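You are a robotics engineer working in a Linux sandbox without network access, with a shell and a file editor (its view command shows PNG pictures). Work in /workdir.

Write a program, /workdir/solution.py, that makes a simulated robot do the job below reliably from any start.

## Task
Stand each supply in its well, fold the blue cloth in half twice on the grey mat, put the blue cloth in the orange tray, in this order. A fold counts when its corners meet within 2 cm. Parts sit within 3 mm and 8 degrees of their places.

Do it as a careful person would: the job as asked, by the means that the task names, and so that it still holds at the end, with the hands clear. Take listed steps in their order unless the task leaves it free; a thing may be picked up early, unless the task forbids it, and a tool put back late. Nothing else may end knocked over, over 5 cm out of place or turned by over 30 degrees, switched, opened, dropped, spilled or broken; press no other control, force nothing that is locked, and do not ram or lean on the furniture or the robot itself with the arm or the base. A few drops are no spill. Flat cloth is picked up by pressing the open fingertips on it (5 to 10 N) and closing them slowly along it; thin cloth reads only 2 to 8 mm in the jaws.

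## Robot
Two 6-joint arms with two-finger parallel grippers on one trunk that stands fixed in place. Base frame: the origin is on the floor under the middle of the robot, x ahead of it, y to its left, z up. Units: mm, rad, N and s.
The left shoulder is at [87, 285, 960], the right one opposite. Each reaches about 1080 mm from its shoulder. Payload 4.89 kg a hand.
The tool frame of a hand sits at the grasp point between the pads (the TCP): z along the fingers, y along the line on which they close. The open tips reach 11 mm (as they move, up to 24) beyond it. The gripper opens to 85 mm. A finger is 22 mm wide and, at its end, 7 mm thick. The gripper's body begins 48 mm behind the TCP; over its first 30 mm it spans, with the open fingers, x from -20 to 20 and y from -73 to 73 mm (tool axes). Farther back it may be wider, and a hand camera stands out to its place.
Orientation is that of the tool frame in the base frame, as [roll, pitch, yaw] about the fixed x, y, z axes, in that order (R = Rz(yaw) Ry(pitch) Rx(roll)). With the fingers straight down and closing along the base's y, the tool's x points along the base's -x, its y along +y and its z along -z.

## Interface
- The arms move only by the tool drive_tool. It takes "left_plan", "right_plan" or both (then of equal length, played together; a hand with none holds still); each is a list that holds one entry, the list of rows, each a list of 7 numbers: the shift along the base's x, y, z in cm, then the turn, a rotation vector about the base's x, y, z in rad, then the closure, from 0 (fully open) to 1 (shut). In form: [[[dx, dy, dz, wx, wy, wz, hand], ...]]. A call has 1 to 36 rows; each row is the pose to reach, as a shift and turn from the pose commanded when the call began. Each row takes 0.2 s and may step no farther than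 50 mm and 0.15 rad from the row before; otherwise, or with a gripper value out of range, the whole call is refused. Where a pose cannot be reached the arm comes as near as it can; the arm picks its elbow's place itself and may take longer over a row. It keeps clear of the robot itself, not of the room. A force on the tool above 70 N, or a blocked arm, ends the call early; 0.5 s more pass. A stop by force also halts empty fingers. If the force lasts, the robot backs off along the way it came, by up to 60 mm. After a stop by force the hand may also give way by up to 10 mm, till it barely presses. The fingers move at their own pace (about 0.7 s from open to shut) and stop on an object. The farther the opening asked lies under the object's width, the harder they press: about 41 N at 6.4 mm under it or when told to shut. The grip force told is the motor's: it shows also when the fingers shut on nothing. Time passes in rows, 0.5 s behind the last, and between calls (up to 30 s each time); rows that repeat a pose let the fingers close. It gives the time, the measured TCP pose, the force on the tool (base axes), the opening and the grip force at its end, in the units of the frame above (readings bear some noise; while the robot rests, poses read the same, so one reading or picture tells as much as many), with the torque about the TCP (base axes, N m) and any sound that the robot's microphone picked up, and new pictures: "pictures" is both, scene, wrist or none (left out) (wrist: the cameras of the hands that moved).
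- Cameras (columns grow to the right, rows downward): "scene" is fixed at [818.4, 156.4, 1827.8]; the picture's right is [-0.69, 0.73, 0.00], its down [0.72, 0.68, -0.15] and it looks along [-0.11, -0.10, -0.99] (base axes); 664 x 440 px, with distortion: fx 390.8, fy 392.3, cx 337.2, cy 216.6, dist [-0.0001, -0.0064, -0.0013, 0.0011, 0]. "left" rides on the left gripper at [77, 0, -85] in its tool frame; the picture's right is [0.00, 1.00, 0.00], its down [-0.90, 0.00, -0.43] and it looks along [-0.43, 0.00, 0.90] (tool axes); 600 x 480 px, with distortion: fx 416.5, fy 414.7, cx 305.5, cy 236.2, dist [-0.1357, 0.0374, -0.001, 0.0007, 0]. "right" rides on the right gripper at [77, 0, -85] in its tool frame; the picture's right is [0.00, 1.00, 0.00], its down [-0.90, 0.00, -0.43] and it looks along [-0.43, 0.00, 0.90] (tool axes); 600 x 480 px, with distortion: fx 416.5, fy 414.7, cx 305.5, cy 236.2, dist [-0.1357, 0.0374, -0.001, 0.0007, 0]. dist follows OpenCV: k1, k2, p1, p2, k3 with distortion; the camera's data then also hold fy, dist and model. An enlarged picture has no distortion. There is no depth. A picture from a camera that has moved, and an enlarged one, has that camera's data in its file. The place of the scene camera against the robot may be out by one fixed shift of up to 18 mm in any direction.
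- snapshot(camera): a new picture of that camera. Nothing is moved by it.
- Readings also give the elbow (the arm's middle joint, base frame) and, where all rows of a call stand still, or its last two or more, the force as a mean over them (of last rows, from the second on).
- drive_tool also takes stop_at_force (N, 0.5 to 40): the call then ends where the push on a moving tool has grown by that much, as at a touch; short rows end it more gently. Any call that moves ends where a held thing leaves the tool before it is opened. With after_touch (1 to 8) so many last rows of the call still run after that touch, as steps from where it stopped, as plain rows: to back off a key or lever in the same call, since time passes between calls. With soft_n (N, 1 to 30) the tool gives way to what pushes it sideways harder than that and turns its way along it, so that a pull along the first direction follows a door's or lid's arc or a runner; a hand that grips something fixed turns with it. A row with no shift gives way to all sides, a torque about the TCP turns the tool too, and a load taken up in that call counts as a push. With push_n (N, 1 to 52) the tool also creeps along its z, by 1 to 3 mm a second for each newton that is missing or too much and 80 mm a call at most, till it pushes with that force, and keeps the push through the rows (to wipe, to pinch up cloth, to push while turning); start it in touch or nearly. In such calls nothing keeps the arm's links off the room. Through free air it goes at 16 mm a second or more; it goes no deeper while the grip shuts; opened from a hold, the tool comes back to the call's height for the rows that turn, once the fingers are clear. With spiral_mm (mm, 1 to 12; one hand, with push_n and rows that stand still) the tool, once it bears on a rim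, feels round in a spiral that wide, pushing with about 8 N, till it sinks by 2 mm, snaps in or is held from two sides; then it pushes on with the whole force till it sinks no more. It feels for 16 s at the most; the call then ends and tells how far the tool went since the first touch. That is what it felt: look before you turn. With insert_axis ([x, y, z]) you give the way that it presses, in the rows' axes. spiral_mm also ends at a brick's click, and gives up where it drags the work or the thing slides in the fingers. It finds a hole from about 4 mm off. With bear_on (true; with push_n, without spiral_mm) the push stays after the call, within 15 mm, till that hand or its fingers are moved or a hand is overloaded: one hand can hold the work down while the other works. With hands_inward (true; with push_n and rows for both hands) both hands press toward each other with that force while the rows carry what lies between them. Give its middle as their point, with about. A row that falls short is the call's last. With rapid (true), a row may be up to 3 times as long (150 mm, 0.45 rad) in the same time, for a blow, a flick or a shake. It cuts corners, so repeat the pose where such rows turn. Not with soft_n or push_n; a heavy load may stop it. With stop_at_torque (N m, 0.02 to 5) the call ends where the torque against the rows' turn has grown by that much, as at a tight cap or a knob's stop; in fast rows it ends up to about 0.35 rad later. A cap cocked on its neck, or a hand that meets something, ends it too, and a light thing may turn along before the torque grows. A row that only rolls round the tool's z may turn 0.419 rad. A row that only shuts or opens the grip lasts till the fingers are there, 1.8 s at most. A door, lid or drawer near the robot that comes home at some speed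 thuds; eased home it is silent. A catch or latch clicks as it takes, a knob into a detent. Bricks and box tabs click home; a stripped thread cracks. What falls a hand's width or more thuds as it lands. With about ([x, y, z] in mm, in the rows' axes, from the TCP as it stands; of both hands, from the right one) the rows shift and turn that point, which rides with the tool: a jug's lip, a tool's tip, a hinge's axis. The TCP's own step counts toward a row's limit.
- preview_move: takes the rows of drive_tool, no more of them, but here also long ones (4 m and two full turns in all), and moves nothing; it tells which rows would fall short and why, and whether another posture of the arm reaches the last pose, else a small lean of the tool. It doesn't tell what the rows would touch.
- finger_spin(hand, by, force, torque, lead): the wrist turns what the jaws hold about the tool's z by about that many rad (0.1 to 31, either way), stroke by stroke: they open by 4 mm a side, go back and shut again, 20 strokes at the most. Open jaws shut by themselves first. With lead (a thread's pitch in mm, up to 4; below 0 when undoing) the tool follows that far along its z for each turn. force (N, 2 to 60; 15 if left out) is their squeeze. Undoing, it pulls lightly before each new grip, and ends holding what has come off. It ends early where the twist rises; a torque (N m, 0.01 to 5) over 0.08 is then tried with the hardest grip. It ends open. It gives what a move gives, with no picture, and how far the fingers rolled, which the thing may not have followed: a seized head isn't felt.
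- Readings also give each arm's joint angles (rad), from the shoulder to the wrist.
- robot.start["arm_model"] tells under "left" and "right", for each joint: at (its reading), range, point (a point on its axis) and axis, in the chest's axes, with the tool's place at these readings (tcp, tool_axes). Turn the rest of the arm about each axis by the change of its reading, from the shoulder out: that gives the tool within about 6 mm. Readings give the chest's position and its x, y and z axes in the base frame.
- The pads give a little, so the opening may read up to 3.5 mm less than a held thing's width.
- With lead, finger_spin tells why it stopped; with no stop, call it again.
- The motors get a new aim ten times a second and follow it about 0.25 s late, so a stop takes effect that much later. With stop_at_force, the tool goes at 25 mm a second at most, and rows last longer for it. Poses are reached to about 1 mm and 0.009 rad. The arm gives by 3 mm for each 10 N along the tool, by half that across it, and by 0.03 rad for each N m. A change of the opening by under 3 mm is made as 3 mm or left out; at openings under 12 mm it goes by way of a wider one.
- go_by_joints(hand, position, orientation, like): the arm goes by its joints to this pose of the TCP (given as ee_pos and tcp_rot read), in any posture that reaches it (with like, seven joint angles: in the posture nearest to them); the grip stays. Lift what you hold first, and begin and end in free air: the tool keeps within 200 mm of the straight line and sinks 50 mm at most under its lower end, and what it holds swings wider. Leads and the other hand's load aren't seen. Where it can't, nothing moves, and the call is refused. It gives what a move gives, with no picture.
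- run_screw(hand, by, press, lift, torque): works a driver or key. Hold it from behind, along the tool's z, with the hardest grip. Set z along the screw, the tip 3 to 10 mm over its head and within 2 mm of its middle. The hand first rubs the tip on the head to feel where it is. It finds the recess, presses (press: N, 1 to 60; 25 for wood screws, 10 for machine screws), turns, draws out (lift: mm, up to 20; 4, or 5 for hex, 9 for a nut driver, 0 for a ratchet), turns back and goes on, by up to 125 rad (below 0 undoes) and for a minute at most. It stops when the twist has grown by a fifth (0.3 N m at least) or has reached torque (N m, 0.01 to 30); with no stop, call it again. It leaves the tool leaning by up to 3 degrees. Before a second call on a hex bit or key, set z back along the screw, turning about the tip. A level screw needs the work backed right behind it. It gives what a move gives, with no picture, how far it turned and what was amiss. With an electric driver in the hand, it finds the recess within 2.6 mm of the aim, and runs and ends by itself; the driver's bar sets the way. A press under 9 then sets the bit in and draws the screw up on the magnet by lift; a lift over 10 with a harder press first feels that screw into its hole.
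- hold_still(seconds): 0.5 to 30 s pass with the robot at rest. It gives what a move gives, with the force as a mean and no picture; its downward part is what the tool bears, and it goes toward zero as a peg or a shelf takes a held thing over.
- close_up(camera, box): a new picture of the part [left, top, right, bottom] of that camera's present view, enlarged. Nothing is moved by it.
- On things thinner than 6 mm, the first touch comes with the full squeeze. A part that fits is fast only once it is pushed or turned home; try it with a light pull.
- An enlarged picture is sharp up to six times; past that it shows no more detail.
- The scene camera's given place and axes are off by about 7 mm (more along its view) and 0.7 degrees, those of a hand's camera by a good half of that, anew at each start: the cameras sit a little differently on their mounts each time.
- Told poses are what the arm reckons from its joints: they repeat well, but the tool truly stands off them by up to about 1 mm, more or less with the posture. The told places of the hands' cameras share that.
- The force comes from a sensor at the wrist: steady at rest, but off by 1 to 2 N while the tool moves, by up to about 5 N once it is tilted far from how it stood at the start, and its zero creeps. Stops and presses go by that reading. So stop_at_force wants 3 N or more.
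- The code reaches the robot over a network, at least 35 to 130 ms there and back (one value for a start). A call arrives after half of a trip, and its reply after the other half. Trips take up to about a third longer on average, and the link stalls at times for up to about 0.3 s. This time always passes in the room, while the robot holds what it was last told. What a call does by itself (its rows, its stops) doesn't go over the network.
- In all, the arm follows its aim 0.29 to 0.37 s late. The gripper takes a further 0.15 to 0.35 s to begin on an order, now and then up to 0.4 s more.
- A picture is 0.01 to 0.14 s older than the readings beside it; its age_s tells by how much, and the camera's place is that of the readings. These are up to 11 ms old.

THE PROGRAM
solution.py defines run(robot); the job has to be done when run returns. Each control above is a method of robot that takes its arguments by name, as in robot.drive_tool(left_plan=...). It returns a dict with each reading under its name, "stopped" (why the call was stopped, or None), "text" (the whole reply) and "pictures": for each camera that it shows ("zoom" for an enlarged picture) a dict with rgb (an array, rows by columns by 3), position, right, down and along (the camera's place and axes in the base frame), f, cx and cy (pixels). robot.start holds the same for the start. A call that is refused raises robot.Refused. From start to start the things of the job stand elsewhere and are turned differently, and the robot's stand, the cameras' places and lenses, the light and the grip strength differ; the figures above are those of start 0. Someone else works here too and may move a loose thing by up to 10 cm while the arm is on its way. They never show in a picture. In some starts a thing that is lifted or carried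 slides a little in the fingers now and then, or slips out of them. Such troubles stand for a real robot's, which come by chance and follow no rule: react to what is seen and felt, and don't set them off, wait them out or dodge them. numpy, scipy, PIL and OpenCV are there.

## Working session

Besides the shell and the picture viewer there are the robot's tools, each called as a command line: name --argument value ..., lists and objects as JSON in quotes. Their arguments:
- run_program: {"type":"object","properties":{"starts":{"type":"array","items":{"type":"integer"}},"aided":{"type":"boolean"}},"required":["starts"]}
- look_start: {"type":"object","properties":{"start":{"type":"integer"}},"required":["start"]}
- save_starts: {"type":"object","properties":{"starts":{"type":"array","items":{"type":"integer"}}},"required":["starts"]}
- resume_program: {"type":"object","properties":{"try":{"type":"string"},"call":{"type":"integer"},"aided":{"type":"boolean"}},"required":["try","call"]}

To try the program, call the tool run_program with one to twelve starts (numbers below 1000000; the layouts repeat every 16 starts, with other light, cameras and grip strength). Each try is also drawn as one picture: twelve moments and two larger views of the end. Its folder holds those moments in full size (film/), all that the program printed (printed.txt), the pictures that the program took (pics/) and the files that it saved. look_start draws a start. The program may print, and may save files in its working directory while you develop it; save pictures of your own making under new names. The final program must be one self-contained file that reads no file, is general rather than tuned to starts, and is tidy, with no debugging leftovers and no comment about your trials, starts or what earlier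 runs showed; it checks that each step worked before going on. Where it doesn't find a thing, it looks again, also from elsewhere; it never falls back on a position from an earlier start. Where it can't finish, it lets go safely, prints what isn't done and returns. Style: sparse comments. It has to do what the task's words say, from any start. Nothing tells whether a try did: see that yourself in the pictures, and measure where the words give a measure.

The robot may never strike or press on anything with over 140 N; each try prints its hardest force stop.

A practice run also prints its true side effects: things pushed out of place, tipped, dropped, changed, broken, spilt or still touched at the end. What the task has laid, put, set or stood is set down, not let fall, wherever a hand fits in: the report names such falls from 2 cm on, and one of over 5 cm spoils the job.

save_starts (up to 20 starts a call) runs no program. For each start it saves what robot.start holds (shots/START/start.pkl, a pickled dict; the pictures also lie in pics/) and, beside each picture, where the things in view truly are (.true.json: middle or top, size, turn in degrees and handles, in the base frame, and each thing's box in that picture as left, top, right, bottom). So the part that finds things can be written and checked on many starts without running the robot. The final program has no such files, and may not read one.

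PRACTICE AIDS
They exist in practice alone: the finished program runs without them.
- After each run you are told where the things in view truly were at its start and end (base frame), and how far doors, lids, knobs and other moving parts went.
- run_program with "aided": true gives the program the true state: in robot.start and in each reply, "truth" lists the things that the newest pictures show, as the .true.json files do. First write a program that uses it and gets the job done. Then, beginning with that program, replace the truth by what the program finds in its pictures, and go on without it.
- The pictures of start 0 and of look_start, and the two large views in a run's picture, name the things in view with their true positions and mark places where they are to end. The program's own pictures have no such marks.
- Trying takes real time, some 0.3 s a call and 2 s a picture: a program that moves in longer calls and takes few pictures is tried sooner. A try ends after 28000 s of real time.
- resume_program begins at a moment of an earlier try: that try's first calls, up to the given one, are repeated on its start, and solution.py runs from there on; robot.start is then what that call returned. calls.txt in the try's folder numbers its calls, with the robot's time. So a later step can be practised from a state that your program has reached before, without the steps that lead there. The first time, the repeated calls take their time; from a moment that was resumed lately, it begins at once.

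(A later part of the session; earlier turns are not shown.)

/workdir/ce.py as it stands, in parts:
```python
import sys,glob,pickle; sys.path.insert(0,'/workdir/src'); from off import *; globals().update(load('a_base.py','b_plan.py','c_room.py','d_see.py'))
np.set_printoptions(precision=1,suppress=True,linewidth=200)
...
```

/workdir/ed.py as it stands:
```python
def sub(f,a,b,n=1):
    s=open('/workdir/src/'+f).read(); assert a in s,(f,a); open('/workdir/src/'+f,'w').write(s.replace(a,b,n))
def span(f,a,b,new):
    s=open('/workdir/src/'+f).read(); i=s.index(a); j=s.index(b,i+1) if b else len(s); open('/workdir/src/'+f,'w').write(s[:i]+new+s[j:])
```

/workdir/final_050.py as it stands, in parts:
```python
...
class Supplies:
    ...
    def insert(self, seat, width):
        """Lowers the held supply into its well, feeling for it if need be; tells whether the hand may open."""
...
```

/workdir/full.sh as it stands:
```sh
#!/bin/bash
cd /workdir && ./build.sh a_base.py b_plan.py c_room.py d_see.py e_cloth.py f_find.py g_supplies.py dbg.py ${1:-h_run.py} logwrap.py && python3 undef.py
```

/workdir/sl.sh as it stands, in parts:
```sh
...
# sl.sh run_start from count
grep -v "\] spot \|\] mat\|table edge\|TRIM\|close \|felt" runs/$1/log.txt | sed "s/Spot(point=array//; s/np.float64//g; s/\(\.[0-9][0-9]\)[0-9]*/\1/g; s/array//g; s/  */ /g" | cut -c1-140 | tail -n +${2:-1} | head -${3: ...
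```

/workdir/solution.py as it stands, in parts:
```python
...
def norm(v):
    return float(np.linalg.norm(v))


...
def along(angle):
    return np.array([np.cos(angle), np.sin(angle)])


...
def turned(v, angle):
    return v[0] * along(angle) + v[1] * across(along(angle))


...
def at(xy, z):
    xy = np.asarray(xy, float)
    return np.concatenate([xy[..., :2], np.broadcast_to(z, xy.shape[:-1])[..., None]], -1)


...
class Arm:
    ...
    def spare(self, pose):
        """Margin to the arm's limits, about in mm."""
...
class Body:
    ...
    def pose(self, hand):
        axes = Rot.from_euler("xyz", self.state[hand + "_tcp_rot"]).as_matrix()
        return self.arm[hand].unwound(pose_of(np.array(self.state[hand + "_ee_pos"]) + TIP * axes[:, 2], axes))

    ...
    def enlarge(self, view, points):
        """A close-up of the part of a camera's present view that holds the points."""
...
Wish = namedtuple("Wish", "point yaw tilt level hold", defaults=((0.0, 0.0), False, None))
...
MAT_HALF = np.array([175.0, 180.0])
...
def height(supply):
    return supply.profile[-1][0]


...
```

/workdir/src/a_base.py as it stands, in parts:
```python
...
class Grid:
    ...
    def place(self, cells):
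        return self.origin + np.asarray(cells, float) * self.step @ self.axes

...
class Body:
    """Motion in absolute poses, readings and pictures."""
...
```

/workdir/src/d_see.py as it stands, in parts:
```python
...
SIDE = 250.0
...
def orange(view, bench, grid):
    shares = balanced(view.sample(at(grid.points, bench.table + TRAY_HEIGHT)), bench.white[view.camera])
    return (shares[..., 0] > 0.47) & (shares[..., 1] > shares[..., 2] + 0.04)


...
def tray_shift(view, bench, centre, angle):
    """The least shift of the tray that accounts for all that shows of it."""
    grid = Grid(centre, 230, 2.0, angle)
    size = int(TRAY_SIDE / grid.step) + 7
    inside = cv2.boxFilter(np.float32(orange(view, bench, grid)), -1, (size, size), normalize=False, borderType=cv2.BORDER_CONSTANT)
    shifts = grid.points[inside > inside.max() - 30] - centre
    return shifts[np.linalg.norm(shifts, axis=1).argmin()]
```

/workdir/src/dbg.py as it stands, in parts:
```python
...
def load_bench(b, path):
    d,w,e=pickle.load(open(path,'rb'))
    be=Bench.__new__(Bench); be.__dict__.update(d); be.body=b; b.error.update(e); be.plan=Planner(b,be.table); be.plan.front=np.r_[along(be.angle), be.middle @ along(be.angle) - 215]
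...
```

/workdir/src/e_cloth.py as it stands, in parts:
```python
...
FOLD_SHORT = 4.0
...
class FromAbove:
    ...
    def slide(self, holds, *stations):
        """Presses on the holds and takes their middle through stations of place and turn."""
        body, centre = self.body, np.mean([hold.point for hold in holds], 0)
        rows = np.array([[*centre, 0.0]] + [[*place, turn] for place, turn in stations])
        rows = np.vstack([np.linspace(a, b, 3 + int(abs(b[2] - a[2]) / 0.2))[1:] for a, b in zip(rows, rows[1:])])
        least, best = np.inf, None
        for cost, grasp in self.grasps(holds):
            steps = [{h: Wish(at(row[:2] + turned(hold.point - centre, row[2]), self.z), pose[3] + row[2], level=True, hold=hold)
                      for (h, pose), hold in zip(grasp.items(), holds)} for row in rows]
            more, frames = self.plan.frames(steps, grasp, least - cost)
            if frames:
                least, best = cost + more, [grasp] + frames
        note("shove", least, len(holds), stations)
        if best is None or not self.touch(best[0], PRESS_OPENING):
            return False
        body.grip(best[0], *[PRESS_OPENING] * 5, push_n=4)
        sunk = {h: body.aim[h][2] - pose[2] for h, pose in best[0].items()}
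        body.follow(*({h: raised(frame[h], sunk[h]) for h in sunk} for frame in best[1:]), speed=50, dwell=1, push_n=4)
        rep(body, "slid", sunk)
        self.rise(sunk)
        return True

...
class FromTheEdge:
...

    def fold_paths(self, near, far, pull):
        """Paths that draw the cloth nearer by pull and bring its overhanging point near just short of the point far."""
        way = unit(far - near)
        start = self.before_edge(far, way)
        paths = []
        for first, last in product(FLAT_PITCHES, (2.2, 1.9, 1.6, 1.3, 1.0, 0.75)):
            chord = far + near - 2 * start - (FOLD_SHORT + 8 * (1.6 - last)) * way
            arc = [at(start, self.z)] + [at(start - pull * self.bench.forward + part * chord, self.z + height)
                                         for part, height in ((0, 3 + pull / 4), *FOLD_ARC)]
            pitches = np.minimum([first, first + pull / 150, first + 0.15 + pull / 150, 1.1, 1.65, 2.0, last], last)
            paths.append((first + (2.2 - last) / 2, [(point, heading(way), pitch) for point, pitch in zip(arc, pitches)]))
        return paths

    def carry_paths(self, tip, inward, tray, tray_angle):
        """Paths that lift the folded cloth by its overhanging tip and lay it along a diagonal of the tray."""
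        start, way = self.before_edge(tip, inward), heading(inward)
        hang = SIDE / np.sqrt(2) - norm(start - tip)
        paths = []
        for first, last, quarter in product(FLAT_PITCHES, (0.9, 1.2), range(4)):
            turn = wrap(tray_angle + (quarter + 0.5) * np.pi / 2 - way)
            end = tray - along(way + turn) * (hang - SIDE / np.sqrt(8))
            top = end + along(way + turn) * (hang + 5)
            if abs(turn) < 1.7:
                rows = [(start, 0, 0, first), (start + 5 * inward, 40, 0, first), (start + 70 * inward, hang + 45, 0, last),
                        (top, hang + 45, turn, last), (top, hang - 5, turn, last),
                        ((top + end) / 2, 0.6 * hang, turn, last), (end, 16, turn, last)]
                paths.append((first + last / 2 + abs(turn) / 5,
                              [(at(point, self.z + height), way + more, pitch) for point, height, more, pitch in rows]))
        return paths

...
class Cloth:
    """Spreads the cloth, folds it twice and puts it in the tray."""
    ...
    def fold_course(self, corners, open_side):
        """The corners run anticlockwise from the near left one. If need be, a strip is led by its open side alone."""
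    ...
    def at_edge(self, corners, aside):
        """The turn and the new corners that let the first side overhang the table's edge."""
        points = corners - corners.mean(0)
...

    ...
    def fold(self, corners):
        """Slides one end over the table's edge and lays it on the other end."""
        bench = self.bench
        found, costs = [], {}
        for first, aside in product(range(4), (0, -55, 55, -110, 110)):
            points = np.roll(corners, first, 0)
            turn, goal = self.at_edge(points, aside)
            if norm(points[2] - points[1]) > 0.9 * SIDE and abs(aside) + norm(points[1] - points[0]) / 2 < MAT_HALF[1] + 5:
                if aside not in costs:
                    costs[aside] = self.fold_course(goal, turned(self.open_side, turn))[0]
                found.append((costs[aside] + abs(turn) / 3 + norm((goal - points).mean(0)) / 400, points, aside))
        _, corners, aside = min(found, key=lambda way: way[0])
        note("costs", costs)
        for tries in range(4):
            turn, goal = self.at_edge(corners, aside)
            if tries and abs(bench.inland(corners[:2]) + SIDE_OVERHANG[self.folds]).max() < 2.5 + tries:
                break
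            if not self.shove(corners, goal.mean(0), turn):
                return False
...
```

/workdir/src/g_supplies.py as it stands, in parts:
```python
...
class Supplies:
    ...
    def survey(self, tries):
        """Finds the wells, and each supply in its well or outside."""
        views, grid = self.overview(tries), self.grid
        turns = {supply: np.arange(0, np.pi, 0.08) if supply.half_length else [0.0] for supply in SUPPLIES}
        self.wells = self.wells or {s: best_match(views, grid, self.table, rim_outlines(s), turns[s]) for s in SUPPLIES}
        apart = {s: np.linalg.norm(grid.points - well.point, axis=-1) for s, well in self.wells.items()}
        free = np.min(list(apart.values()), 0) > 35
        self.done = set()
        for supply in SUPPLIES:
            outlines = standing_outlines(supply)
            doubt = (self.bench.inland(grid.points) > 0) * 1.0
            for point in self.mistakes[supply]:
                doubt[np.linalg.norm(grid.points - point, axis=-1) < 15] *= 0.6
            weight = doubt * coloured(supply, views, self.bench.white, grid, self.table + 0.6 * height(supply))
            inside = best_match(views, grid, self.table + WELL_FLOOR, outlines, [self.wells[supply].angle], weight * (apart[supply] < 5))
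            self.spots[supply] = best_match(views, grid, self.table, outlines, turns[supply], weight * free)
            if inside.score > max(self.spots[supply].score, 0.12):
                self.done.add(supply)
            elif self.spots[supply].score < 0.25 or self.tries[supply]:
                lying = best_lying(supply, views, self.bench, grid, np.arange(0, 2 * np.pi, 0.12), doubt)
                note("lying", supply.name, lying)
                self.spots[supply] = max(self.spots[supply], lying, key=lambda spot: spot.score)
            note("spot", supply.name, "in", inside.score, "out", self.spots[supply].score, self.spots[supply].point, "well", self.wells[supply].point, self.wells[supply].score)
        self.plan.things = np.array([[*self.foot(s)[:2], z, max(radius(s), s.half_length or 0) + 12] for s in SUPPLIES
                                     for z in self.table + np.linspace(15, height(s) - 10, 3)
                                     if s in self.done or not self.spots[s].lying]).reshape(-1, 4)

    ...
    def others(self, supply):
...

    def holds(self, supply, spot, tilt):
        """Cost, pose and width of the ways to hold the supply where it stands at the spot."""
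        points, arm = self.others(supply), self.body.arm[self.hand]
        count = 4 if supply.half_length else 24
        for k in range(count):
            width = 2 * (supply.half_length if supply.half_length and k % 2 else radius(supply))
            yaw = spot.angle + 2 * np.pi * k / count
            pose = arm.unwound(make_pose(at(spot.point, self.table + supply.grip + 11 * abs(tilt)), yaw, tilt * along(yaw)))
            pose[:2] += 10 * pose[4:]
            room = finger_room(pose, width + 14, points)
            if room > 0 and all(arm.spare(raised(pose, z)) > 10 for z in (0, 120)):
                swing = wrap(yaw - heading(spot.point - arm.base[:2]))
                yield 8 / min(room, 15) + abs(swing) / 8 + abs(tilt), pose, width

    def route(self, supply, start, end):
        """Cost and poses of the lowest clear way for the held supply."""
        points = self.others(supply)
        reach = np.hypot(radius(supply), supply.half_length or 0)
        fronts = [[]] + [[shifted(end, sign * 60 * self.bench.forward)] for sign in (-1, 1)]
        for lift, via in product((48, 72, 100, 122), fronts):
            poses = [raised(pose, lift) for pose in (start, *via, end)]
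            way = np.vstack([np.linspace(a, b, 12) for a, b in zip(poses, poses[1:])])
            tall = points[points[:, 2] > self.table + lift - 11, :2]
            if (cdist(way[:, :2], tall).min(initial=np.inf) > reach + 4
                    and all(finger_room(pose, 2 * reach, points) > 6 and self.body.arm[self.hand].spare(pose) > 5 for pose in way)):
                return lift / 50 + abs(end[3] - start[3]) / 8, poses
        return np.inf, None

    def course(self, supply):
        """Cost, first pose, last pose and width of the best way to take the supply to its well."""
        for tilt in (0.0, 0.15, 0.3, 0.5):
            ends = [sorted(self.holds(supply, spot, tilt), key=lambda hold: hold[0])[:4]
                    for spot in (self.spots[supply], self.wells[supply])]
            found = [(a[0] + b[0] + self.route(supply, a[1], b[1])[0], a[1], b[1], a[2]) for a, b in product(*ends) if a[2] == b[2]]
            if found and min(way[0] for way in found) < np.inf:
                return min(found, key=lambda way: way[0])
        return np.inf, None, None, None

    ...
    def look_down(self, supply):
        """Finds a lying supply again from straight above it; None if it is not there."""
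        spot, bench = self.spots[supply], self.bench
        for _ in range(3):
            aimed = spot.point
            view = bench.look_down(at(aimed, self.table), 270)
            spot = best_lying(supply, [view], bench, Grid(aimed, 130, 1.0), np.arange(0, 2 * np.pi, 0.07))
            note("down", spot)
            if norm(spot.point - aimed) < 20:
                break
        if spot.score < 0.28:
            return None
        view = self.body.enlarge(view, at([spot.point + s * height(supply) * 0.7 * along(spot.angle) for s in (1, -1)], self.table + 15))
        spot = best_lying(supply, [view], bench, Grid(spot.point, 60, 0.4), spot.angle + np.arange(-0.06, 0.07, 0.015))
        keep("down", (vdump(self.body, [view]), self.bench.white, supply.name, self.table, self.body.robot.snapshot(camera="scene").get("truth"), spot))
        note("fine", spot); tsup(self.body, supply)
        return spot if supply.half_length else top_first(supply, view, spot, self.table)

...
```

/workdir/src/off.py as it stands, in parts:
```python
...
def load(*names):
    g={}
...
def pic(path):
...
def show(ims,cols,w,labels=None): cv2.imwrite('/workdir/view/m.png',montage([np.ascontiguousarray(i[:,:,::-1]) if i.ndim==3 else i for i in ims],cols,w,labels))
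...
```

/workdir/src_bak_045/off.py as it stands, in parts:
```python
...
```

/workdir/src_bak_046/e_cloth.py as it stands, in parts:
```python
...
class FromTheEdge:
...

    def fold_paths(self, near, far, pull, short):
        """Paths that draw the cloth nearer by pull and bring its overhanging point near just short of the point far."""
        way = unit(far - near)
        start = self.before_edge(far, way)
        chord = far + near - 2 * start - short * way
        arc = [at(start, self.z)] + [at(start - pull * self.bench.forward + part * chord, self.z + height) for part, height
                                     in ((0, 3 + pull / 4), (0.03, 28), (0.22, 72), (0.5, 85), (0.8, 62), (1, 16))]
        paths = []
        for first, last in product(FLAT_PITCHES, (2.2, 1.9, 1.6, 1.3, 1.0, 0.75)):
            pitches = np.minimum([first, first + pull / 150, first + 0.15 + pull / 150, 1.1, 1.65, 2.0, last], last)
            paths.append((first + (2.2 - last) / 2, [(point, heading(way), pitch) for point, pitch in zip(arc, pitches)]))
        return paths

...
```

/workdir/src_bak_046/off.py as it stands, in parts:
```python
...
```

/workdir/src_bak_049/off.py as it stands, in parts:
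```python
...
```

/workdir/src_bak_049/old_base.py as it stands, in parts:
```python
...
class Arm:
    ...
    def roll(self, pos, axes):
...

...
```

```bash
cd /workdir && python3 - <<'EOF'
import numpy as np
from scipy.spatial.distance import pdist
C={101:[[790,-247,749],[789,-251,755],[791,-249,746],[789,-252,747]],
102:[[734,-434,755],[729,-433,745],[728,-434,749],[729,-432,751]],
103:[[785,-487,745],[788,-483,754],[789,-489,755],[787,-488,746]],
104:[[741,-406,753],[734,-402,747],[739,-400,747],[738,-401,745]],
105:[[790,-301,745],[787,-303,757],[783,-305,751],[789,-304,746]],
106:[[739,-355,749],[737,-371,756],[737,-360,745],[739,-359,747]],
107:[[734,-528,747],[739,-530,745],[736,-527,754],[737,-535,748]],
108:[[740,-403,745],[734,-402,749],[736,-400,750],[735,-416,757]],
109:[[742,-380,753],[732,-379,745],[736,-377,750],[736,-375,751]],
110:[[738,-247,745],[743,-252,756],[737,-252,750],[736,-254,749]],
111:[[734,-336,745],[734,-327,754],[731,-336,749],[733,-334,748]],
180:[[345,-699,745],[342,-703,747],[345,-699,748],[334,-704,752]]}
for k,c in C.items(): c=np.array(c); print(k,pdist(c).max().round(1),pdist(c[:,:2]).max().round(1))
EOF
ls runs/050_start106; ls runs/050_start106/pics | tail -30 | grep png | tr '\n' ' '
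```

```text
101 9.4 5.1
102 11.2 6.0
103 11.0 6.1
104 10.0 8.1
105 12.5 8.1
106 17.6 16.1
107 10.0 8.1
108 18.4 16.0
109 12.8 10.0
110 13.1 7.3
111 12.7 9.5
180 14.0 12.1
calls.txt
film
film.png
pics
printed.txt
solution.py
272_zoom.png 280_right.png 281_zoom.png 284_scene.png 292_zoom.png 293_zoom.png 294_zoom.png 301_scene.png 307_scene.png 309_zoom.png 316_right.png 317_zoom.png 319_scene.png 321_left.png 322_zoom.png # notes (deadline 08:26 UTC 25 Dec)
```

View /workdir/runs/050_start106/film.png

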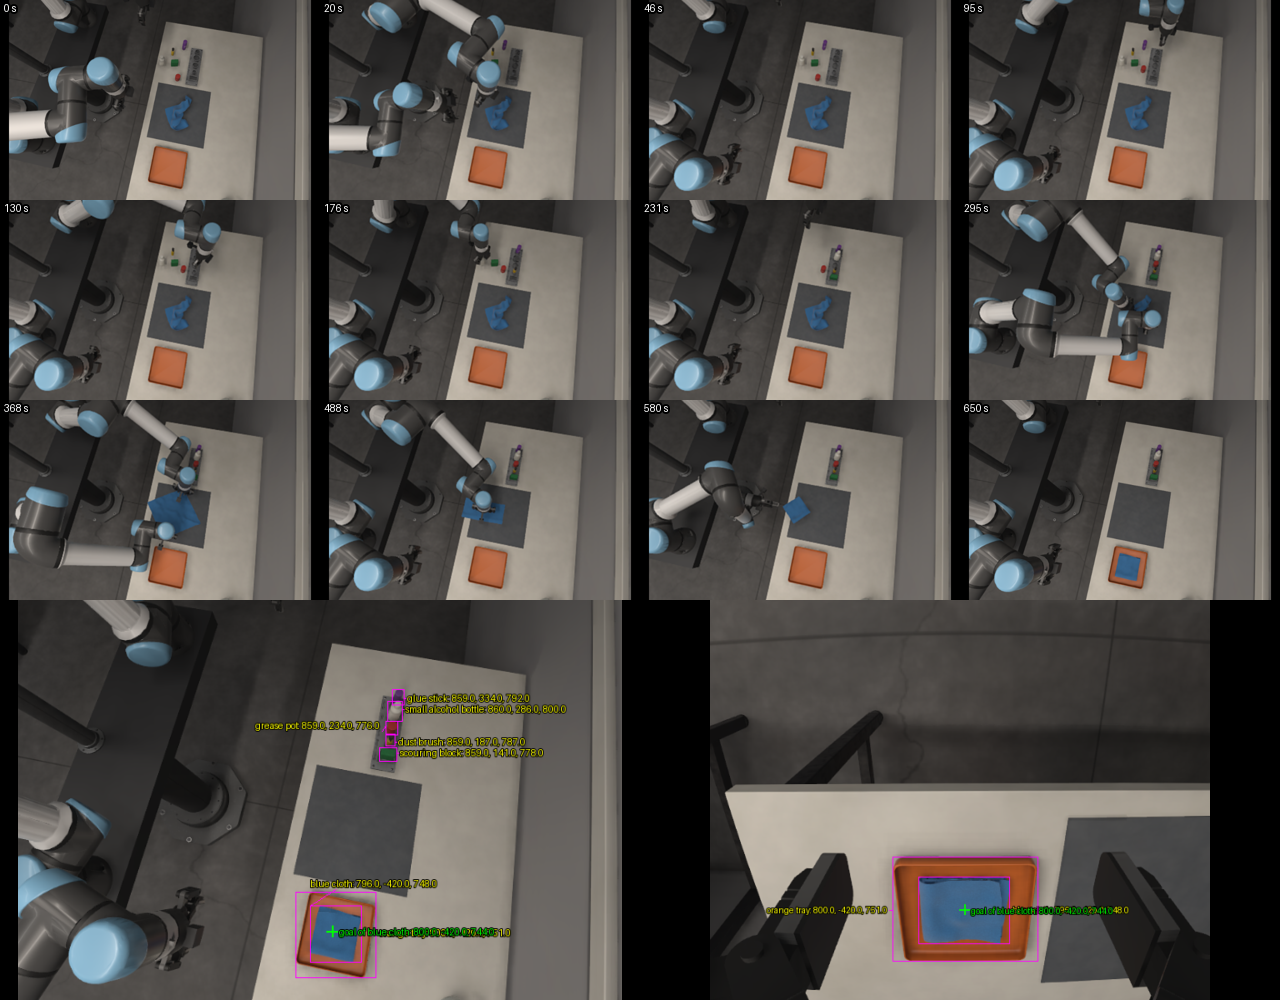

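```bash
cd /workdir && cat > cu.py <<'EOF'
# cu.py COLS W N runs... : the last N hand close-ups that follow a hand picture
import sys; sys.path.insert(0,'/workdir/src')
from off import *
ims=[];lab=[]
for pat in sys.argv[4:]:
  for r in sorted(glob.glob('/workdir/runs/'+pat)):
    fs=sorted(glob.glob(r+'/pics/*.png')); sel=[]
    for a,b in zip(fs,fs[1:]):
        if b.endswith('zoom.png') and a[-8:-4] in('left','ight') and abs(pic(a)['position'][2]-pic(b)['position'][2])<5: sel.append(b)
    for b in sel[-int(sys.argv[3]):]:
        im=pic(b)['rgb']; ims.append(np.uint8(np.clip(im*(180/np.percentile(im[...,2],75)),0,255))); lab.append(r.split('start')[1]+' '+b[-12:-9])
show(ims,int(sys.argv[1]),int(sys.argv[2]),lab)
EOF
python3 cu.py 6 320 3 '050_start*'
```

```text
(no output)
```

View /workdir/view/m.png

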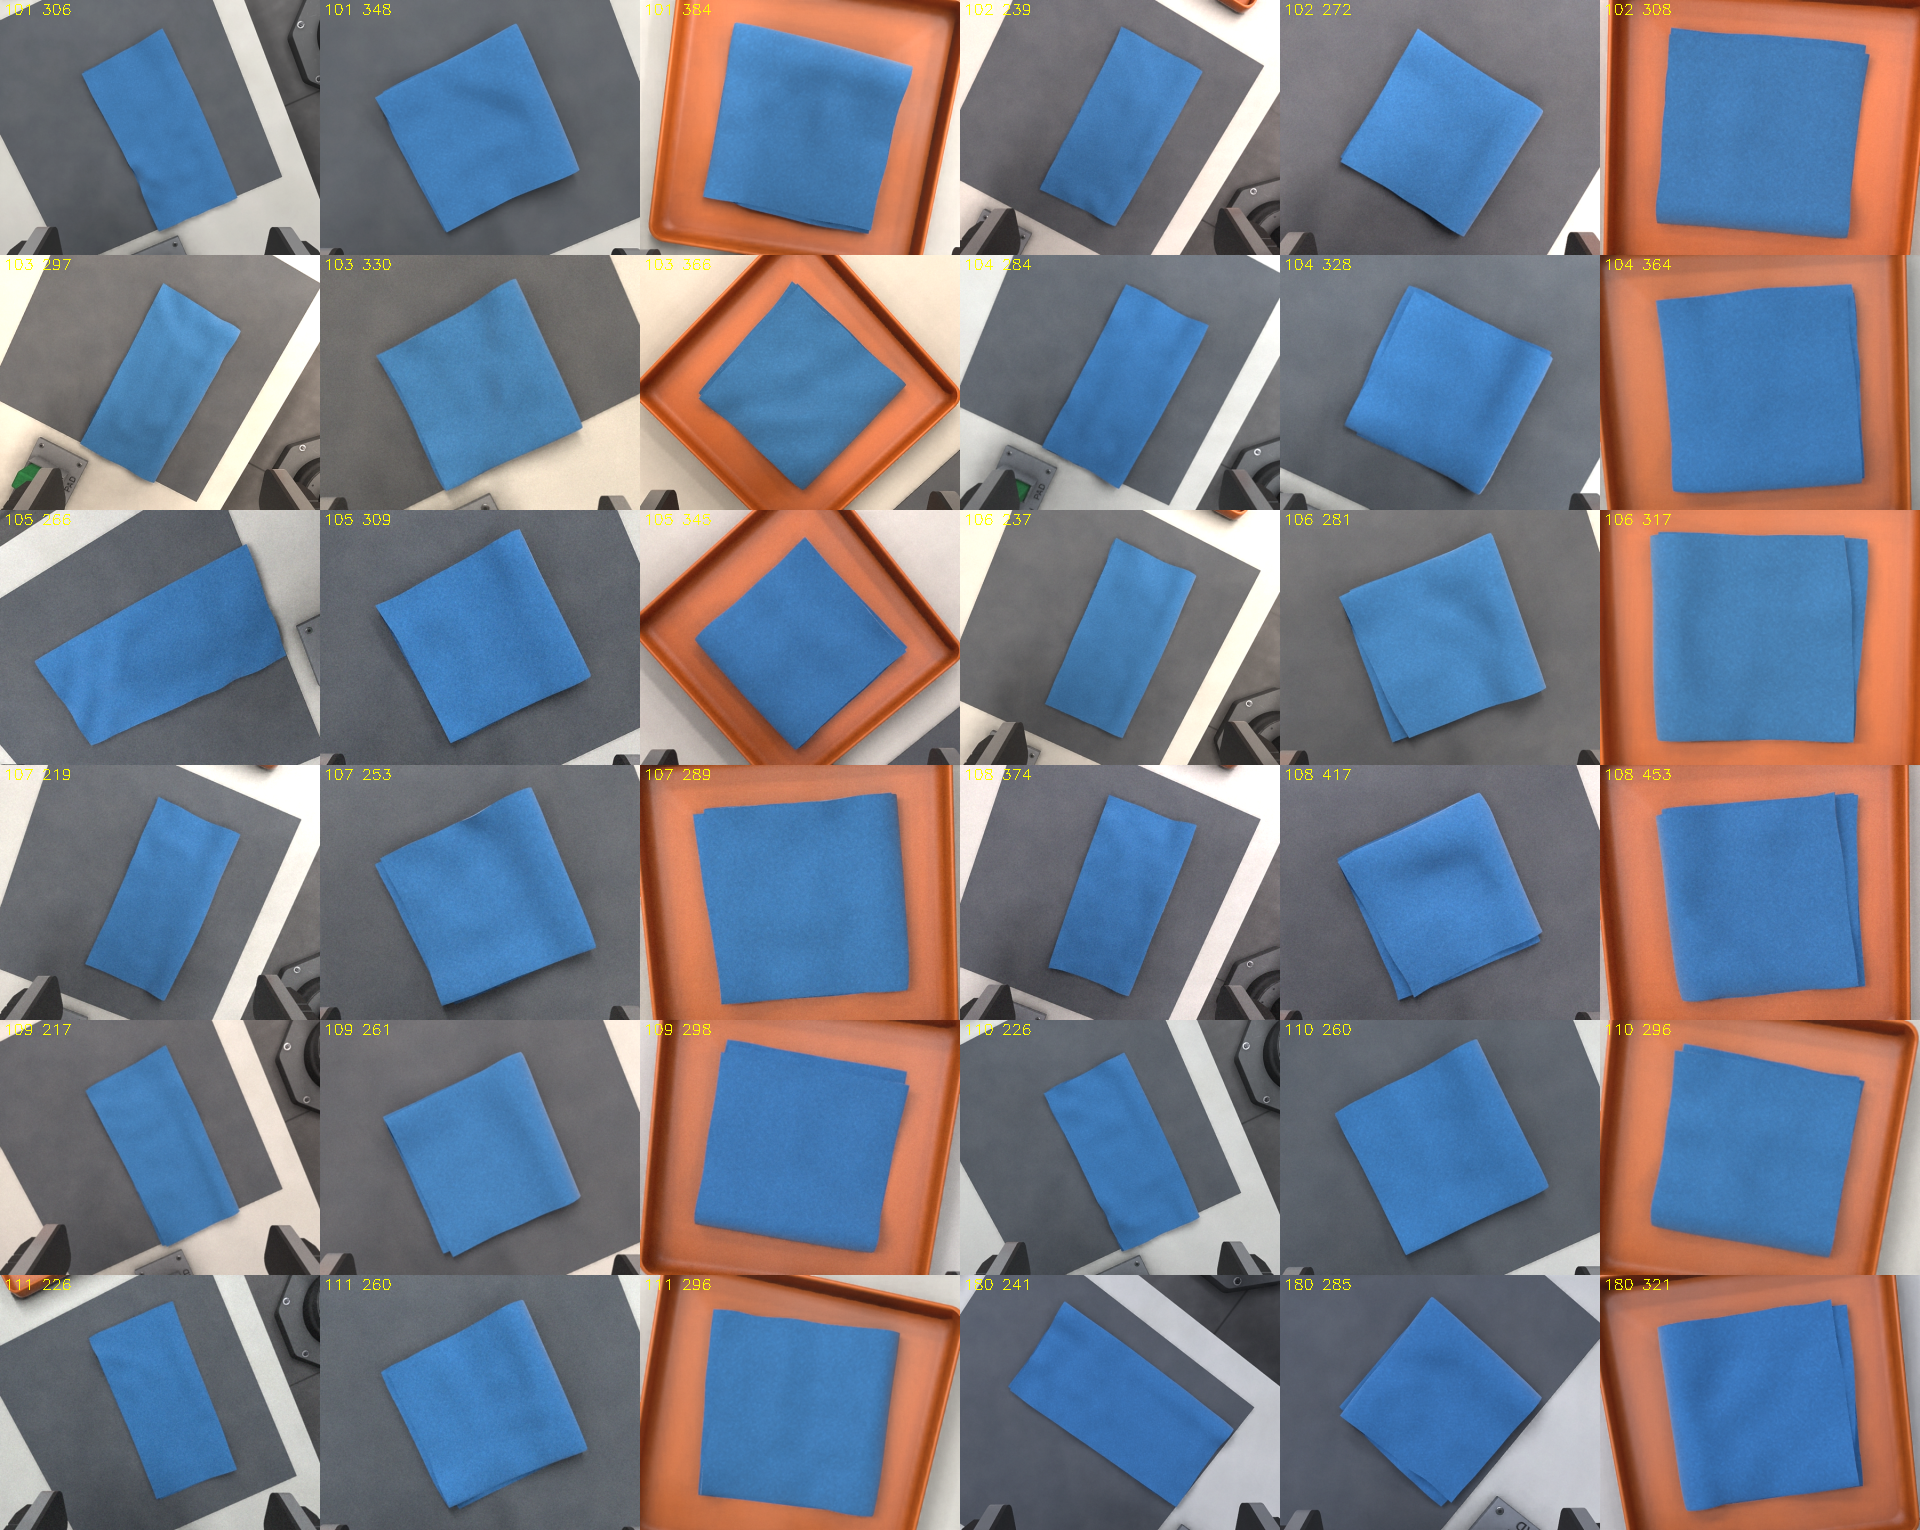

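```bash
cd /workdir && cat fr.py | head -40; python3 fr.py 048 -v; python3 fr.py 049 -v; grep -n "FOLD_SHORT" /tmp/e3.py
```

```text
import sys,glob,re,numpy as np
np.set_printoptions(precision=1,suppress=True,linewidth=200)
def cs(l):
    m=re.search(r"(-?\d+ -?\d+ \d+\|){3}-?\d+ -?\d+ \d+",l); return np.array([[float(x) for x in c.split()] for c in m[0].split('|')]) if m else None
R=[]
for n in [a for a in sys.argv[1:] if a[0]!='-']:
  for r in sorted(glob.glob(f'runs/{n}_start*'),key=lambda r:int(re.search(r'start(\d+)',r)[1])):
    L=open(r+'/log.txt').readlines()
    k=int(re.search(r'start(\d+)',r)[1]); a=-np.pi/4*(k%16==4); F=np.array([np.cos(a),np.sin(a),0]); A=np.array([-np.sin(a),np.cos(a),0])
    for i,l in enumerate(L):
        if 'flat pinch' not in l: continue
        try:
            j=next(x for x in range(i,len(L)) if ' laid' in L[x]); e=next(x for x in range(j,len(L)) if 'SEEN' in L[x] or 'REL' in L[x])
        except StopIteration: continue
        if 'SEEN' not in L[e] or any('MISSED' in x for x in L[i:j]): continue
        c0,c1,c2=cs(l),cs(L[j]),cs(L[e])
        if c0 is None or c1 is None or c2 is None: continue
        near=np.argsort(c0@F)[:2]; far=np.argsort(c0@F)[2:]
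        f=1 if np.linalg.norm(c0[near[0]]-c0[near[1]])>100 else 2
        H=lambda s:[np.array([float(v) for v in re.split('[ ;]',m)]) for m in re.findall(r'[LR]\(([^)]*)\)',s)]
        h0,h1=H(l),H(L[j])
        if f==1: groups=[([near[np.argsort(-c0[near]@A)][w]],[far[np.argsort(-c0[far]@A)][w]],w) for w in (0,1)]
        else: groups=[(near,far,int(np.argmin([np.linalg.norm(h[:2]-c0[near[0],:2]) for h in h0])))]
        for N,Fa,w in groups:
            m=lambda c,ix:c[ix].mean(0)
            bite=(h0[w][:3]-m(c0,N))@F
            res=(m(c2,N)-h1[w][:3])@F-bite
            lat=((m(c2,N)-h1[w][:3])-(m(c0,N)-h0[w][:3]))@A
            R.append((int(n),k,f,w,h1[w][4:]@F[:2]*10,h1[w][4:]@A[:2]*10,bite,res,lat,(m(c2,Fa)-m(c0,Fa))@F,(m(c2,Fa)-m(c0,Fa))@A,(m(c2,N)-m(c2,Fa))@F,(m(c2,N)-m(c2,Fa))@A))
R=np.array(R)
print('run start fold hand leanF leanA bite res lat dragF dragA over side')
for f in (1,2):
  for name,sel in (('usual',R[:,1]%16!=4),('turned',R[:,1]%16==4)):
    r=R[(R[:,2]==f)&sel&(R[:,6]>4)]
    if not len(r): continue
    print('F',f,name,len(r)); 
    if name=='turned' or '-v' in sys.argv: print(r.round().astype(int))
    print(' med',np.median(r[:,4:],0),'\n sd ',r[:,4:].std(0))
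if '-c' in sys.argv:
  for f in (1,2):
run start fold hand leanF leanA bite res lat dragF dragA over side
F 1 usual 20
[[ 48  72   1   0   0  -2   9   7   0   0   2   4   1]
 [ 48  72   1   1  -3  -2  13  -1   0   1   0   3   2]
 [ 48  73   1   0   3  -2   7  11   0   1   0   0   3]
 [ 48  73   1   1   0  -2  13  -9   3   1   0 -14   4]
 [ 48  74   1   0   0   0  15   3   0   1  -1  -2   1]
 [ 48  74   1   1  -3   2  12   6  -1   0   1   7  -1]
 [ 48  76   1   0   0  -2   8   4   2  -1  -1  -4  -3]
 [ 48  76   1   1  -3   0  13   5   0   4   1   1  -2]
 [ 48  77   1   0   0   0  15  16  10   8   0   8  -4]
 [ 48  77   1   1   0   2  15  17   1   0   0  18   1]
 [ 48  78   1   0   0   0   8   4   2   0   0  -4  -2]
 [ 48  78   1   1   0   0   9   6   1   2  -1  -2   5]
 [ 48  80   1   0   0  -2  10   5   0   2   1  -2   3]
 [ 48  80   1   1   0   0  13   1   0   1   0  -1   3]
 [ 48  85   1   0   0   0  11   3   0   2  -1  -5   3]
 [ 48  85   1   1   3   0  11   7   2   0   0  -1  -1]
 [ 48  86   1   0   0   0   9   6   0   1  -1  -4  -1]
 [ 48  86   1   1   0   0  13   3   0   0   0   1   2]
 [ 48  91   1   0   0  -2  19  12  -1   1   0   5   3]
 [ 48  91   1   1  -3   0  13   4  -1   1  -1  -3  -3]]
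 med [-0.3  0.  12.5  4.7  0.4  1.   0.  -1.   1. ] 
 sd  [1.6 1.4 2.9 5.4 2.4 1.9 0.8 6.2 2.6]
F 1 turned 4
[[ 48 148   1   0   8  -3  15  11   4 -31  -1   6   2]
 [ 48 148   1   1  -5  -7   8   6  -1 -34  -3   2   4]
 [ 48 148   1   0   8  -2   7   8   3 -31  -1 -18   4]
 [ 48 148   1   1  -5  -7  11   4   0 -34  -4   6   7]]
 med [  1.4  -4.8   9.3   6.9   1.7 -32.5  -2.1   3.9   3.5] 
 sd  [6.7 2.2 3.1 2.7 2.  1.4 1.2 9.8 1.8]
F 2 usual 10
[[48 72  2  1 -3  2 13 11  1  4  1  2 -1]
 [48 73  2  1  0  4  9  8  0  1  0 -4  0]
 [48 74  2  1 -3  2 10  6  1  0  0 -1  4]
 [48 76  2  0  0 -4  8 11  0  0  0 -1  0]
 [48 77  2  0  0 -2  7  7 -2  0  0 -8  8]
 [48 78  2  1  0  2 10  5  1  2 -2 -4 -2]
 [48 80  2  0  0 -4 10 10  0  0  0  0  2]
 [48 85  2  0  0 -4  9  8  3  0  2 -6  2]
 [48 86  2  0  0 -2  9 11 -1  0  2 -4  0]
 [48 91  2  1 -3  2  9 15  3  7  3  0 -5]]
 med [-0.3 -0.1  8.9  9.   0.5  0.5  0.  -2.2  0.2] 
 sd  [1.4 3.3 1.7 2.9 1.6 2.2 1.4 2.8 3.6]
F 2 turned 2
[[ 48 148   2   0  -6  -2  12   7   1   1   0   1   0]
 [ 48 148   2   0  -6  -2  13   8  -2   1  -1   5  -3]]
 med [-6.3 -2.2 12.3  7.6 -0.4  1.1 -0.4  3.2 -1.4] 
 sd  [0.  0.1 0.3 0.1 1.6 0.  0.7 2.1 1.8]
run start fold hand leanF leanA bite res lat dragF dragA over side
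F 1 usual 2
[[49 88  1  0  0 -2  9  9 -1 -1  1  5 -2]
 [49 88  1  1 -3  0 15 -2 -1  1 -1  0 -2]]
 med [-1.9 -1.1 12.2  3.1 -0.7  0.   0.   2.5 -2. ] 
 sd  [1.5 1.2 3.1 5.6 0.  1.  1.  2.5 0. ]
F 1 turned 5
[[ 49 100   1   1  -6  -4  12   8   5 -26  -6   4   8]
 [ 49 148   1   0   8  -2  12  11   2 -62   1  -6   4]
 [ 49 148   1   1  -5  -7   7   5   5 -64  -3   1   3]
 [ 49 196   1   0   8  -3   9  16  -2 -62  -3   1   5]
 [ 49 196   1   1  -6  -7  10   3   3 -61  -3  -1   2]]
 med [ -5.4  -4.2  10.4   7.7   2.9 -61.5  -2.8   0.7   4.2] 
 sd  [ 6.8  1.8  1.9  4.5  2.4 14.4  2.2  3.3  2.2]
F 2 usual 1
[[49 88  2  1 -3  4 13 13 -1  7  2  2 -6]]
 med [-3.1  4.4 13.4 12.6 -0.6  7.   2.   2.5 -5.5] 
 sd  [0. 0. 0. 0. 0. 0. 0. 0. 0.]
F 2 turned 3
[[ 49 100   2   0  -6  -2  10   2   0   0   0   4  -2]
 [ 49 148   2   0  -6  -2  12   9  -1   6  -2   2   2]
 [ 49 196   2   0  -6  -2   9  12  -2   8  -2   0   1]]
 med [-6.3 -2.2 10.1  8.8 -1.5  6.  -1.8  2.1  1.1] 
 sd  [0.1 0.2 1.3 4.3 1.1 3.5 0.8 1.4 2. ]
4:sub(E,'FOLD_SHORT = (3.5, 7.0)\n','FOLD_SHORT = 4.0\n')
6:sub(E,'(short + 8 * (1.6 - last))','(FOLD_SHORT + 8 * (1.6 - last))')
7:sub(E,'self.edge.fold_paths(*side, pull, FOLD_SHORT[self.folds])','self.edge.fold_paths(*side, pull)')
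```

```bash
cd /workdir && cp -r src src_bak_050 && cat > /tmp/e7.py <<'EOF'
import sys; sys.path.insert(0,'/workdir')
from ed import *
E='e_cloth.py'
sub(E,'FOLD_SHORT = 4.0\n','FOLD_SHORT = (4.0, 1.0)\nSTOW_SHORT = 7.0\n')
sub(E,'''    def fold_paths(self, near, far, pull):
        """Paths that draw the cloth nearer by pull and bring its overhanging point near just short of the point far."""''','''    def fold_paths(self, near, far, pull, short):
        """Paths that draw the cloth nearer by pull and bring its overhanging point near that much short of far."""''')
sub(E,'(FOLD_SHORT + 8 * (1.6 - last))','(short + 8 * (1.6 - last))')
sub(E,'self.edge.fold_paths(*side, pull)','self.edge.fold_paths(*side, pull, FOLD_SHORT[self.folds])')
sub(E,'(hang - SIDE / np.sqrt(8))','(hang - STOW_SHORT - SIDE / np.sqrt(8))')
span(E,'        for first, aside in product(range(4), (0, -55','                found.append((costs','''        room = MAT_HALF[1] - SIDE / 2 / (1 + self.folds)
        for first, aside in product(range(4), (0, -42, 42, -55, 55, -100, 100)):
            points = np.roll(corners, first, 0)
            turn, goal = self.at_edge(points, aside)
            if norm(points[2] - points[1]) > 0.9 * SIDE and abs(aside) <= room:
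                if aside not in costs:
                    costs[aside] = self.fold_course(goal, turned(self.open_side, turn))[0] + (abs(aside) > room - 10)
''')
sub('d_see.py','''    inside = cv2.boxFilter(np.float32(orange(view, bench, grid)), -1, (size, size), normalize=False, borderType=cv2.BORDER_CONSTANT)
''','''    mask = np.float32(orange(view, bench, grid))
    inside = cv2.boxFilter(mask, -1, (size, size), normalize=False, borderType=cv2.BORDER_CONSTANT)
''')
sub(E,'''            steps = [{h: Wish(at(row[:2] + turned(hold.point - centre, row[2]), self.z), pose[3] + row[2], level=True, hold=hold)
''','''            steps = [{h: Wish(at(row[:2] + turned(hold.point - centre, row[2]), self.z), pose[3] + row[2],
                              level=True, hold=hold)
''')
G='g_supplies.py'
sub(G,'''[self.wells[supply].angle], weight * (apart[supply] < 5))''','''[self.wells[supply].angle],
                                weight * (apart[supply] < 5))''')
sub(G,'''        points = self.others(supply)
        reach''','''        points, arm = self.others(supply), self.body.arm[self.hand]
        reach''')
sub(G,'and self.body.arm[self.hand].spare(pose) > 5','and arm.spare(pose) > 5')
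sub(G,'a[1], b[1], a[2]) for a, b in product(*ends)','a[1], b[1], a[2])\n                     for a, b in product(*ends)')
sub(G,'''        view = self.body.enlarge(view, at([spot.point + s * height(supply) * 0.7 * along(spot.angle) for s in (1, -1)], self.table + 15))
''','''        ends = spot.point + np.outer([-0.7, 0.7], height(supply) * along(spot.angle))
        view = self.body.enlarge(view, at(ends, self.table + 15))
''')
EOF
python3 /tmp/e7.py && python3 final.py; cp solution.py final_051.py; grep -h costs runs/049_start1*/log.txt runs/048_start7*/log.txt | sed 's/np.float64//g' | sed -E 's/([0-9]\.[0-9])[0-9]+/\1/g' | head -20
```

```text
undefined: set()
2037 lines; longest 128 over 130: 0
[516] costs {0: inf, -55: inf, 55: (3.1)}
[689] costs {0: inf, -55: inf, 55: (3.4)}
[889] costs {0: (3.7), -55: (4.0), 55: (3.7), -110: inf, 110: (3.7)}
[1130] costs {0: (3.7), -55: (4.0), 55: (3.7), -110: inf, 110: (3.6)}
[621] costs {0: inf, -55: inf, 55: inf}
[826] costs {0: (3.6), -55: (3.7), 55: (3.6), -110: (4.0), 110: (3.6)}
[1258] costs {0: inf, -55: inf, 55: inf}
[1456] costs {0: (3.6), -55: (3.7), 55: (3.6), -110: (4.0), 110: (3.6)}
[1057] costs {0: (1.0), -55: (1.2), 55: (1.0)}
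[1274] costs {0: (1.2), -55: (1.4), 55: (1.2), -110: (1.5), 110: (1.4)}
[1102] costs {0: (0.9), -55: (1.1), 55: (0.9)}
[1277] costs {0: (1.2), -55: (1.3), 55: (1.1), -110: (1.5), 110: (1.2)}
[714] costs {0: (1.0), -55: (1.0), 55: (1.0)}
[892] costs {0: (1.3), -55: (1.3), 55: (1.3), -110: (1.5), 110: (1.3)}
[836] costs {0: (1.0), -55: (1.2), 55: (1.0)}
[1026] costs {0: (1.2), -55: (1.4), 55: (1.2), -110: (1.5), 110: (1.2)}
[711] costs {0: (0.9), -55: (1.0), 55: (1.0)}
[917] costs {0: (1.2), -55: (1.3), 55: (1.4), -110: (1.3), 110: (1.3)}
[1418] costs {0: (1.0), -55: (1.0), 55: (1.0)}
[1564] costs {0: (1.2), -55: (1.3), 55: (1.5), -110: (1.3), 110: (1.2)}
```

```bash
cd /workdir && grep -H costs runs/04[4-8]_start{4,20,36,52,68,84,100,116,132,148}/log.txt 2>/dev/null| grep -v 110 | sed 's/np.float64//g' | sed -E 's/([0-9]\.[0-9])[0-9]+/\1/g' | cut -c6- | head; cat > /tmp/p.py <<'EOF'
import sys,time; sys.path.insert(0,'/workdir/src')
from off import *
g=load('a_base.py','b_plan.py','c_room.py','d_see.py','e_cloth.py','dbg.py'); globals().update(g)
class R: pass
r=R(); r.start=pickle.load(open('/workdir/shots/4/start.pkl','rb'))
b=Body(r); be=load_bench(b,f'/workdir/runs/049_start148/bench.pkl')
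be.plan.things=np.array([[*be.middle+turned([45,y],be.angle),z,rad+12] for y,rad,h in ((242,23,60),(288,9.5,78),(335,16,56),(386,19,104),(435,13,88)) for z in 740+np.linspace(15,h-10,3)])
c=Cloth(be); rng=np.random.default_rng(0)
for aside in (0,20,42,55,70):
    out=[]
    for k in range(5):
        s=(250,254,246,251,252)[k]
        q=np.array([be.place(-15,aside+s/2),be.place(-15,aside-s/2),be.place(s-15,aside-s/2),be.place(s-15,aside+s/2)])+(k>2)*rng.normal(0,3,(4,2))
        t=time.time(); cost,fr=c.fold_course(q,np.zeros(2)); out.append((round(float(cost),2),round(time.time()-t)))
    print(aside,out,flush=True)
EOF
python3 /tmp/p.py
```

```text
044_start4/log.txt:[348] costs {0: inf, -55: inf, 55: (3.6)}
044_start4/log.txt:[1984] costs {0: inf, -55: inf, 55: (3.6)}
046_start84/log.txt:[1258] costs {0: inf, -55: inf, 55: (3.3)}
046_start116/log.txt:[897] costs {0: inf, -55: inf, 55: (4.0)}
046_start132/log.txt:[1468] costs {0: inf, -55: inf, 55: (3.3)}
046_start132/log.txt:[1601] costs {0: inf, -55: inf, 55: (3.8)}
048_start148/log.txt:[1113] costs {0: inf, -55: inf, 55: (3.3)}
048_start148/log.txt:[2797] costs {0: inf, -55: inf, 55: (3.1)}
0 [(inf, 2), (inf, 2), (inf, 2), (inf, 2), (inf, 2)]
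20 [(3.33, 2), (3.87, 2), (3.41, 2), (3.54, 2), (3.35, 2)]
42 [(3.33, 2), (3.25, 2), (3.41, 2), (3.37, 2), (3.31, 2)]
55 [(inf, 2), (inf, 2), (inf, 2), (3.21, 2), (3.23, 2)]
70 [(2.42, 2), (2.91, 2), (2.42, 2), (2.42, 2), (2.42, 2)]
```

```bash
cd /workdir && cat > /tmp/e8.py <<'EOF'
import sys; sys.path.insert(0,'/workdir')
from ed import *
E='e_cloth.py'
sub(E,'(0, -42, 42, -55, 55, -100, 100)','(0, -21, 21, -42, 42, -55, 55, -100, 100)')
sub(E,'''                    costs[aside] = self.fold_course(goal, turned(self.open_side, turn))[0] + (abs(aside) > room - 10)
''','''                    cost = self.fold_course(goal, turned(self.open_side, turn))[0] + (abs(aside) > room - 10)
                    costs[aside] = min(cost, 20 + self.plan.random.random())
''')
EOF
python3 /tmp/e8.py && python3 final.py; cp solution.py final_051.py; cat > /tmp/p.py <<'EOF'
import sys,time; sys.path.insert(0,'/workdir/src')
from off import *
g=load('a_base.py','b_plan.py','c_room.py','d_see.py','e_cloth.py','dbg.py'); globals().update(g)
class R: pass
for n in (100,164,196):
  r=R(); r.start=pickle.load(open('/workdir/shots/4/start.pkl','rb'))
  b=Body(r); be=load_bench(b,f'/workdir/runs/049_start{n}/bench.pkl')
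  be.plan.things=np.array([[*be.middle+turned([45,y],be.angle),z,rad+12] for y,rad,h in ((242,23,60),(288,9.5,78),(335,16,56),(386,19,104),(435,13,88)) for z in 740+np.linspace(15,h-10,3)])
  c=Cloth(be); rng=np.random.default_rng(n)
  for aside in (21,42):
    out=[]
    for k in range(5):
        s=(250,254,246,251,252)[k]
        q=np.array([be.place(-15,aside+s/2),be.place(-15,aside-s/2),be.place(s-15,aside-s/2),be.place(s-15,aside+s/2)])+(k>0)*rng.normal(0,3,(4,2))
        t=time.time(); cost,fr=c.fold_course(q,np.zeros(2)); out.append(round(float(cost),2))
    print(n,aside,out,flush=True)
EOF
python3 /tmp/p.py
```

```text
undefined: set()
2038 lines; longest 128 over 130: 0
100 21 [3.33, 3.17, 3.4, 3.92, 3.89]
100 42 [3.33, inf, 3.41, 3.26, 3.38]
164 21 [3.33, inf, 3.35, 4.08, 3.2]
164 42 [3.33, 3.17, 3.24, 3.14, inf]
196 21 [3.33, 3.28, 3.36, inf, 3.18]
196 42 [3.33, 3.23, 3.43, inf, 3.35]
```

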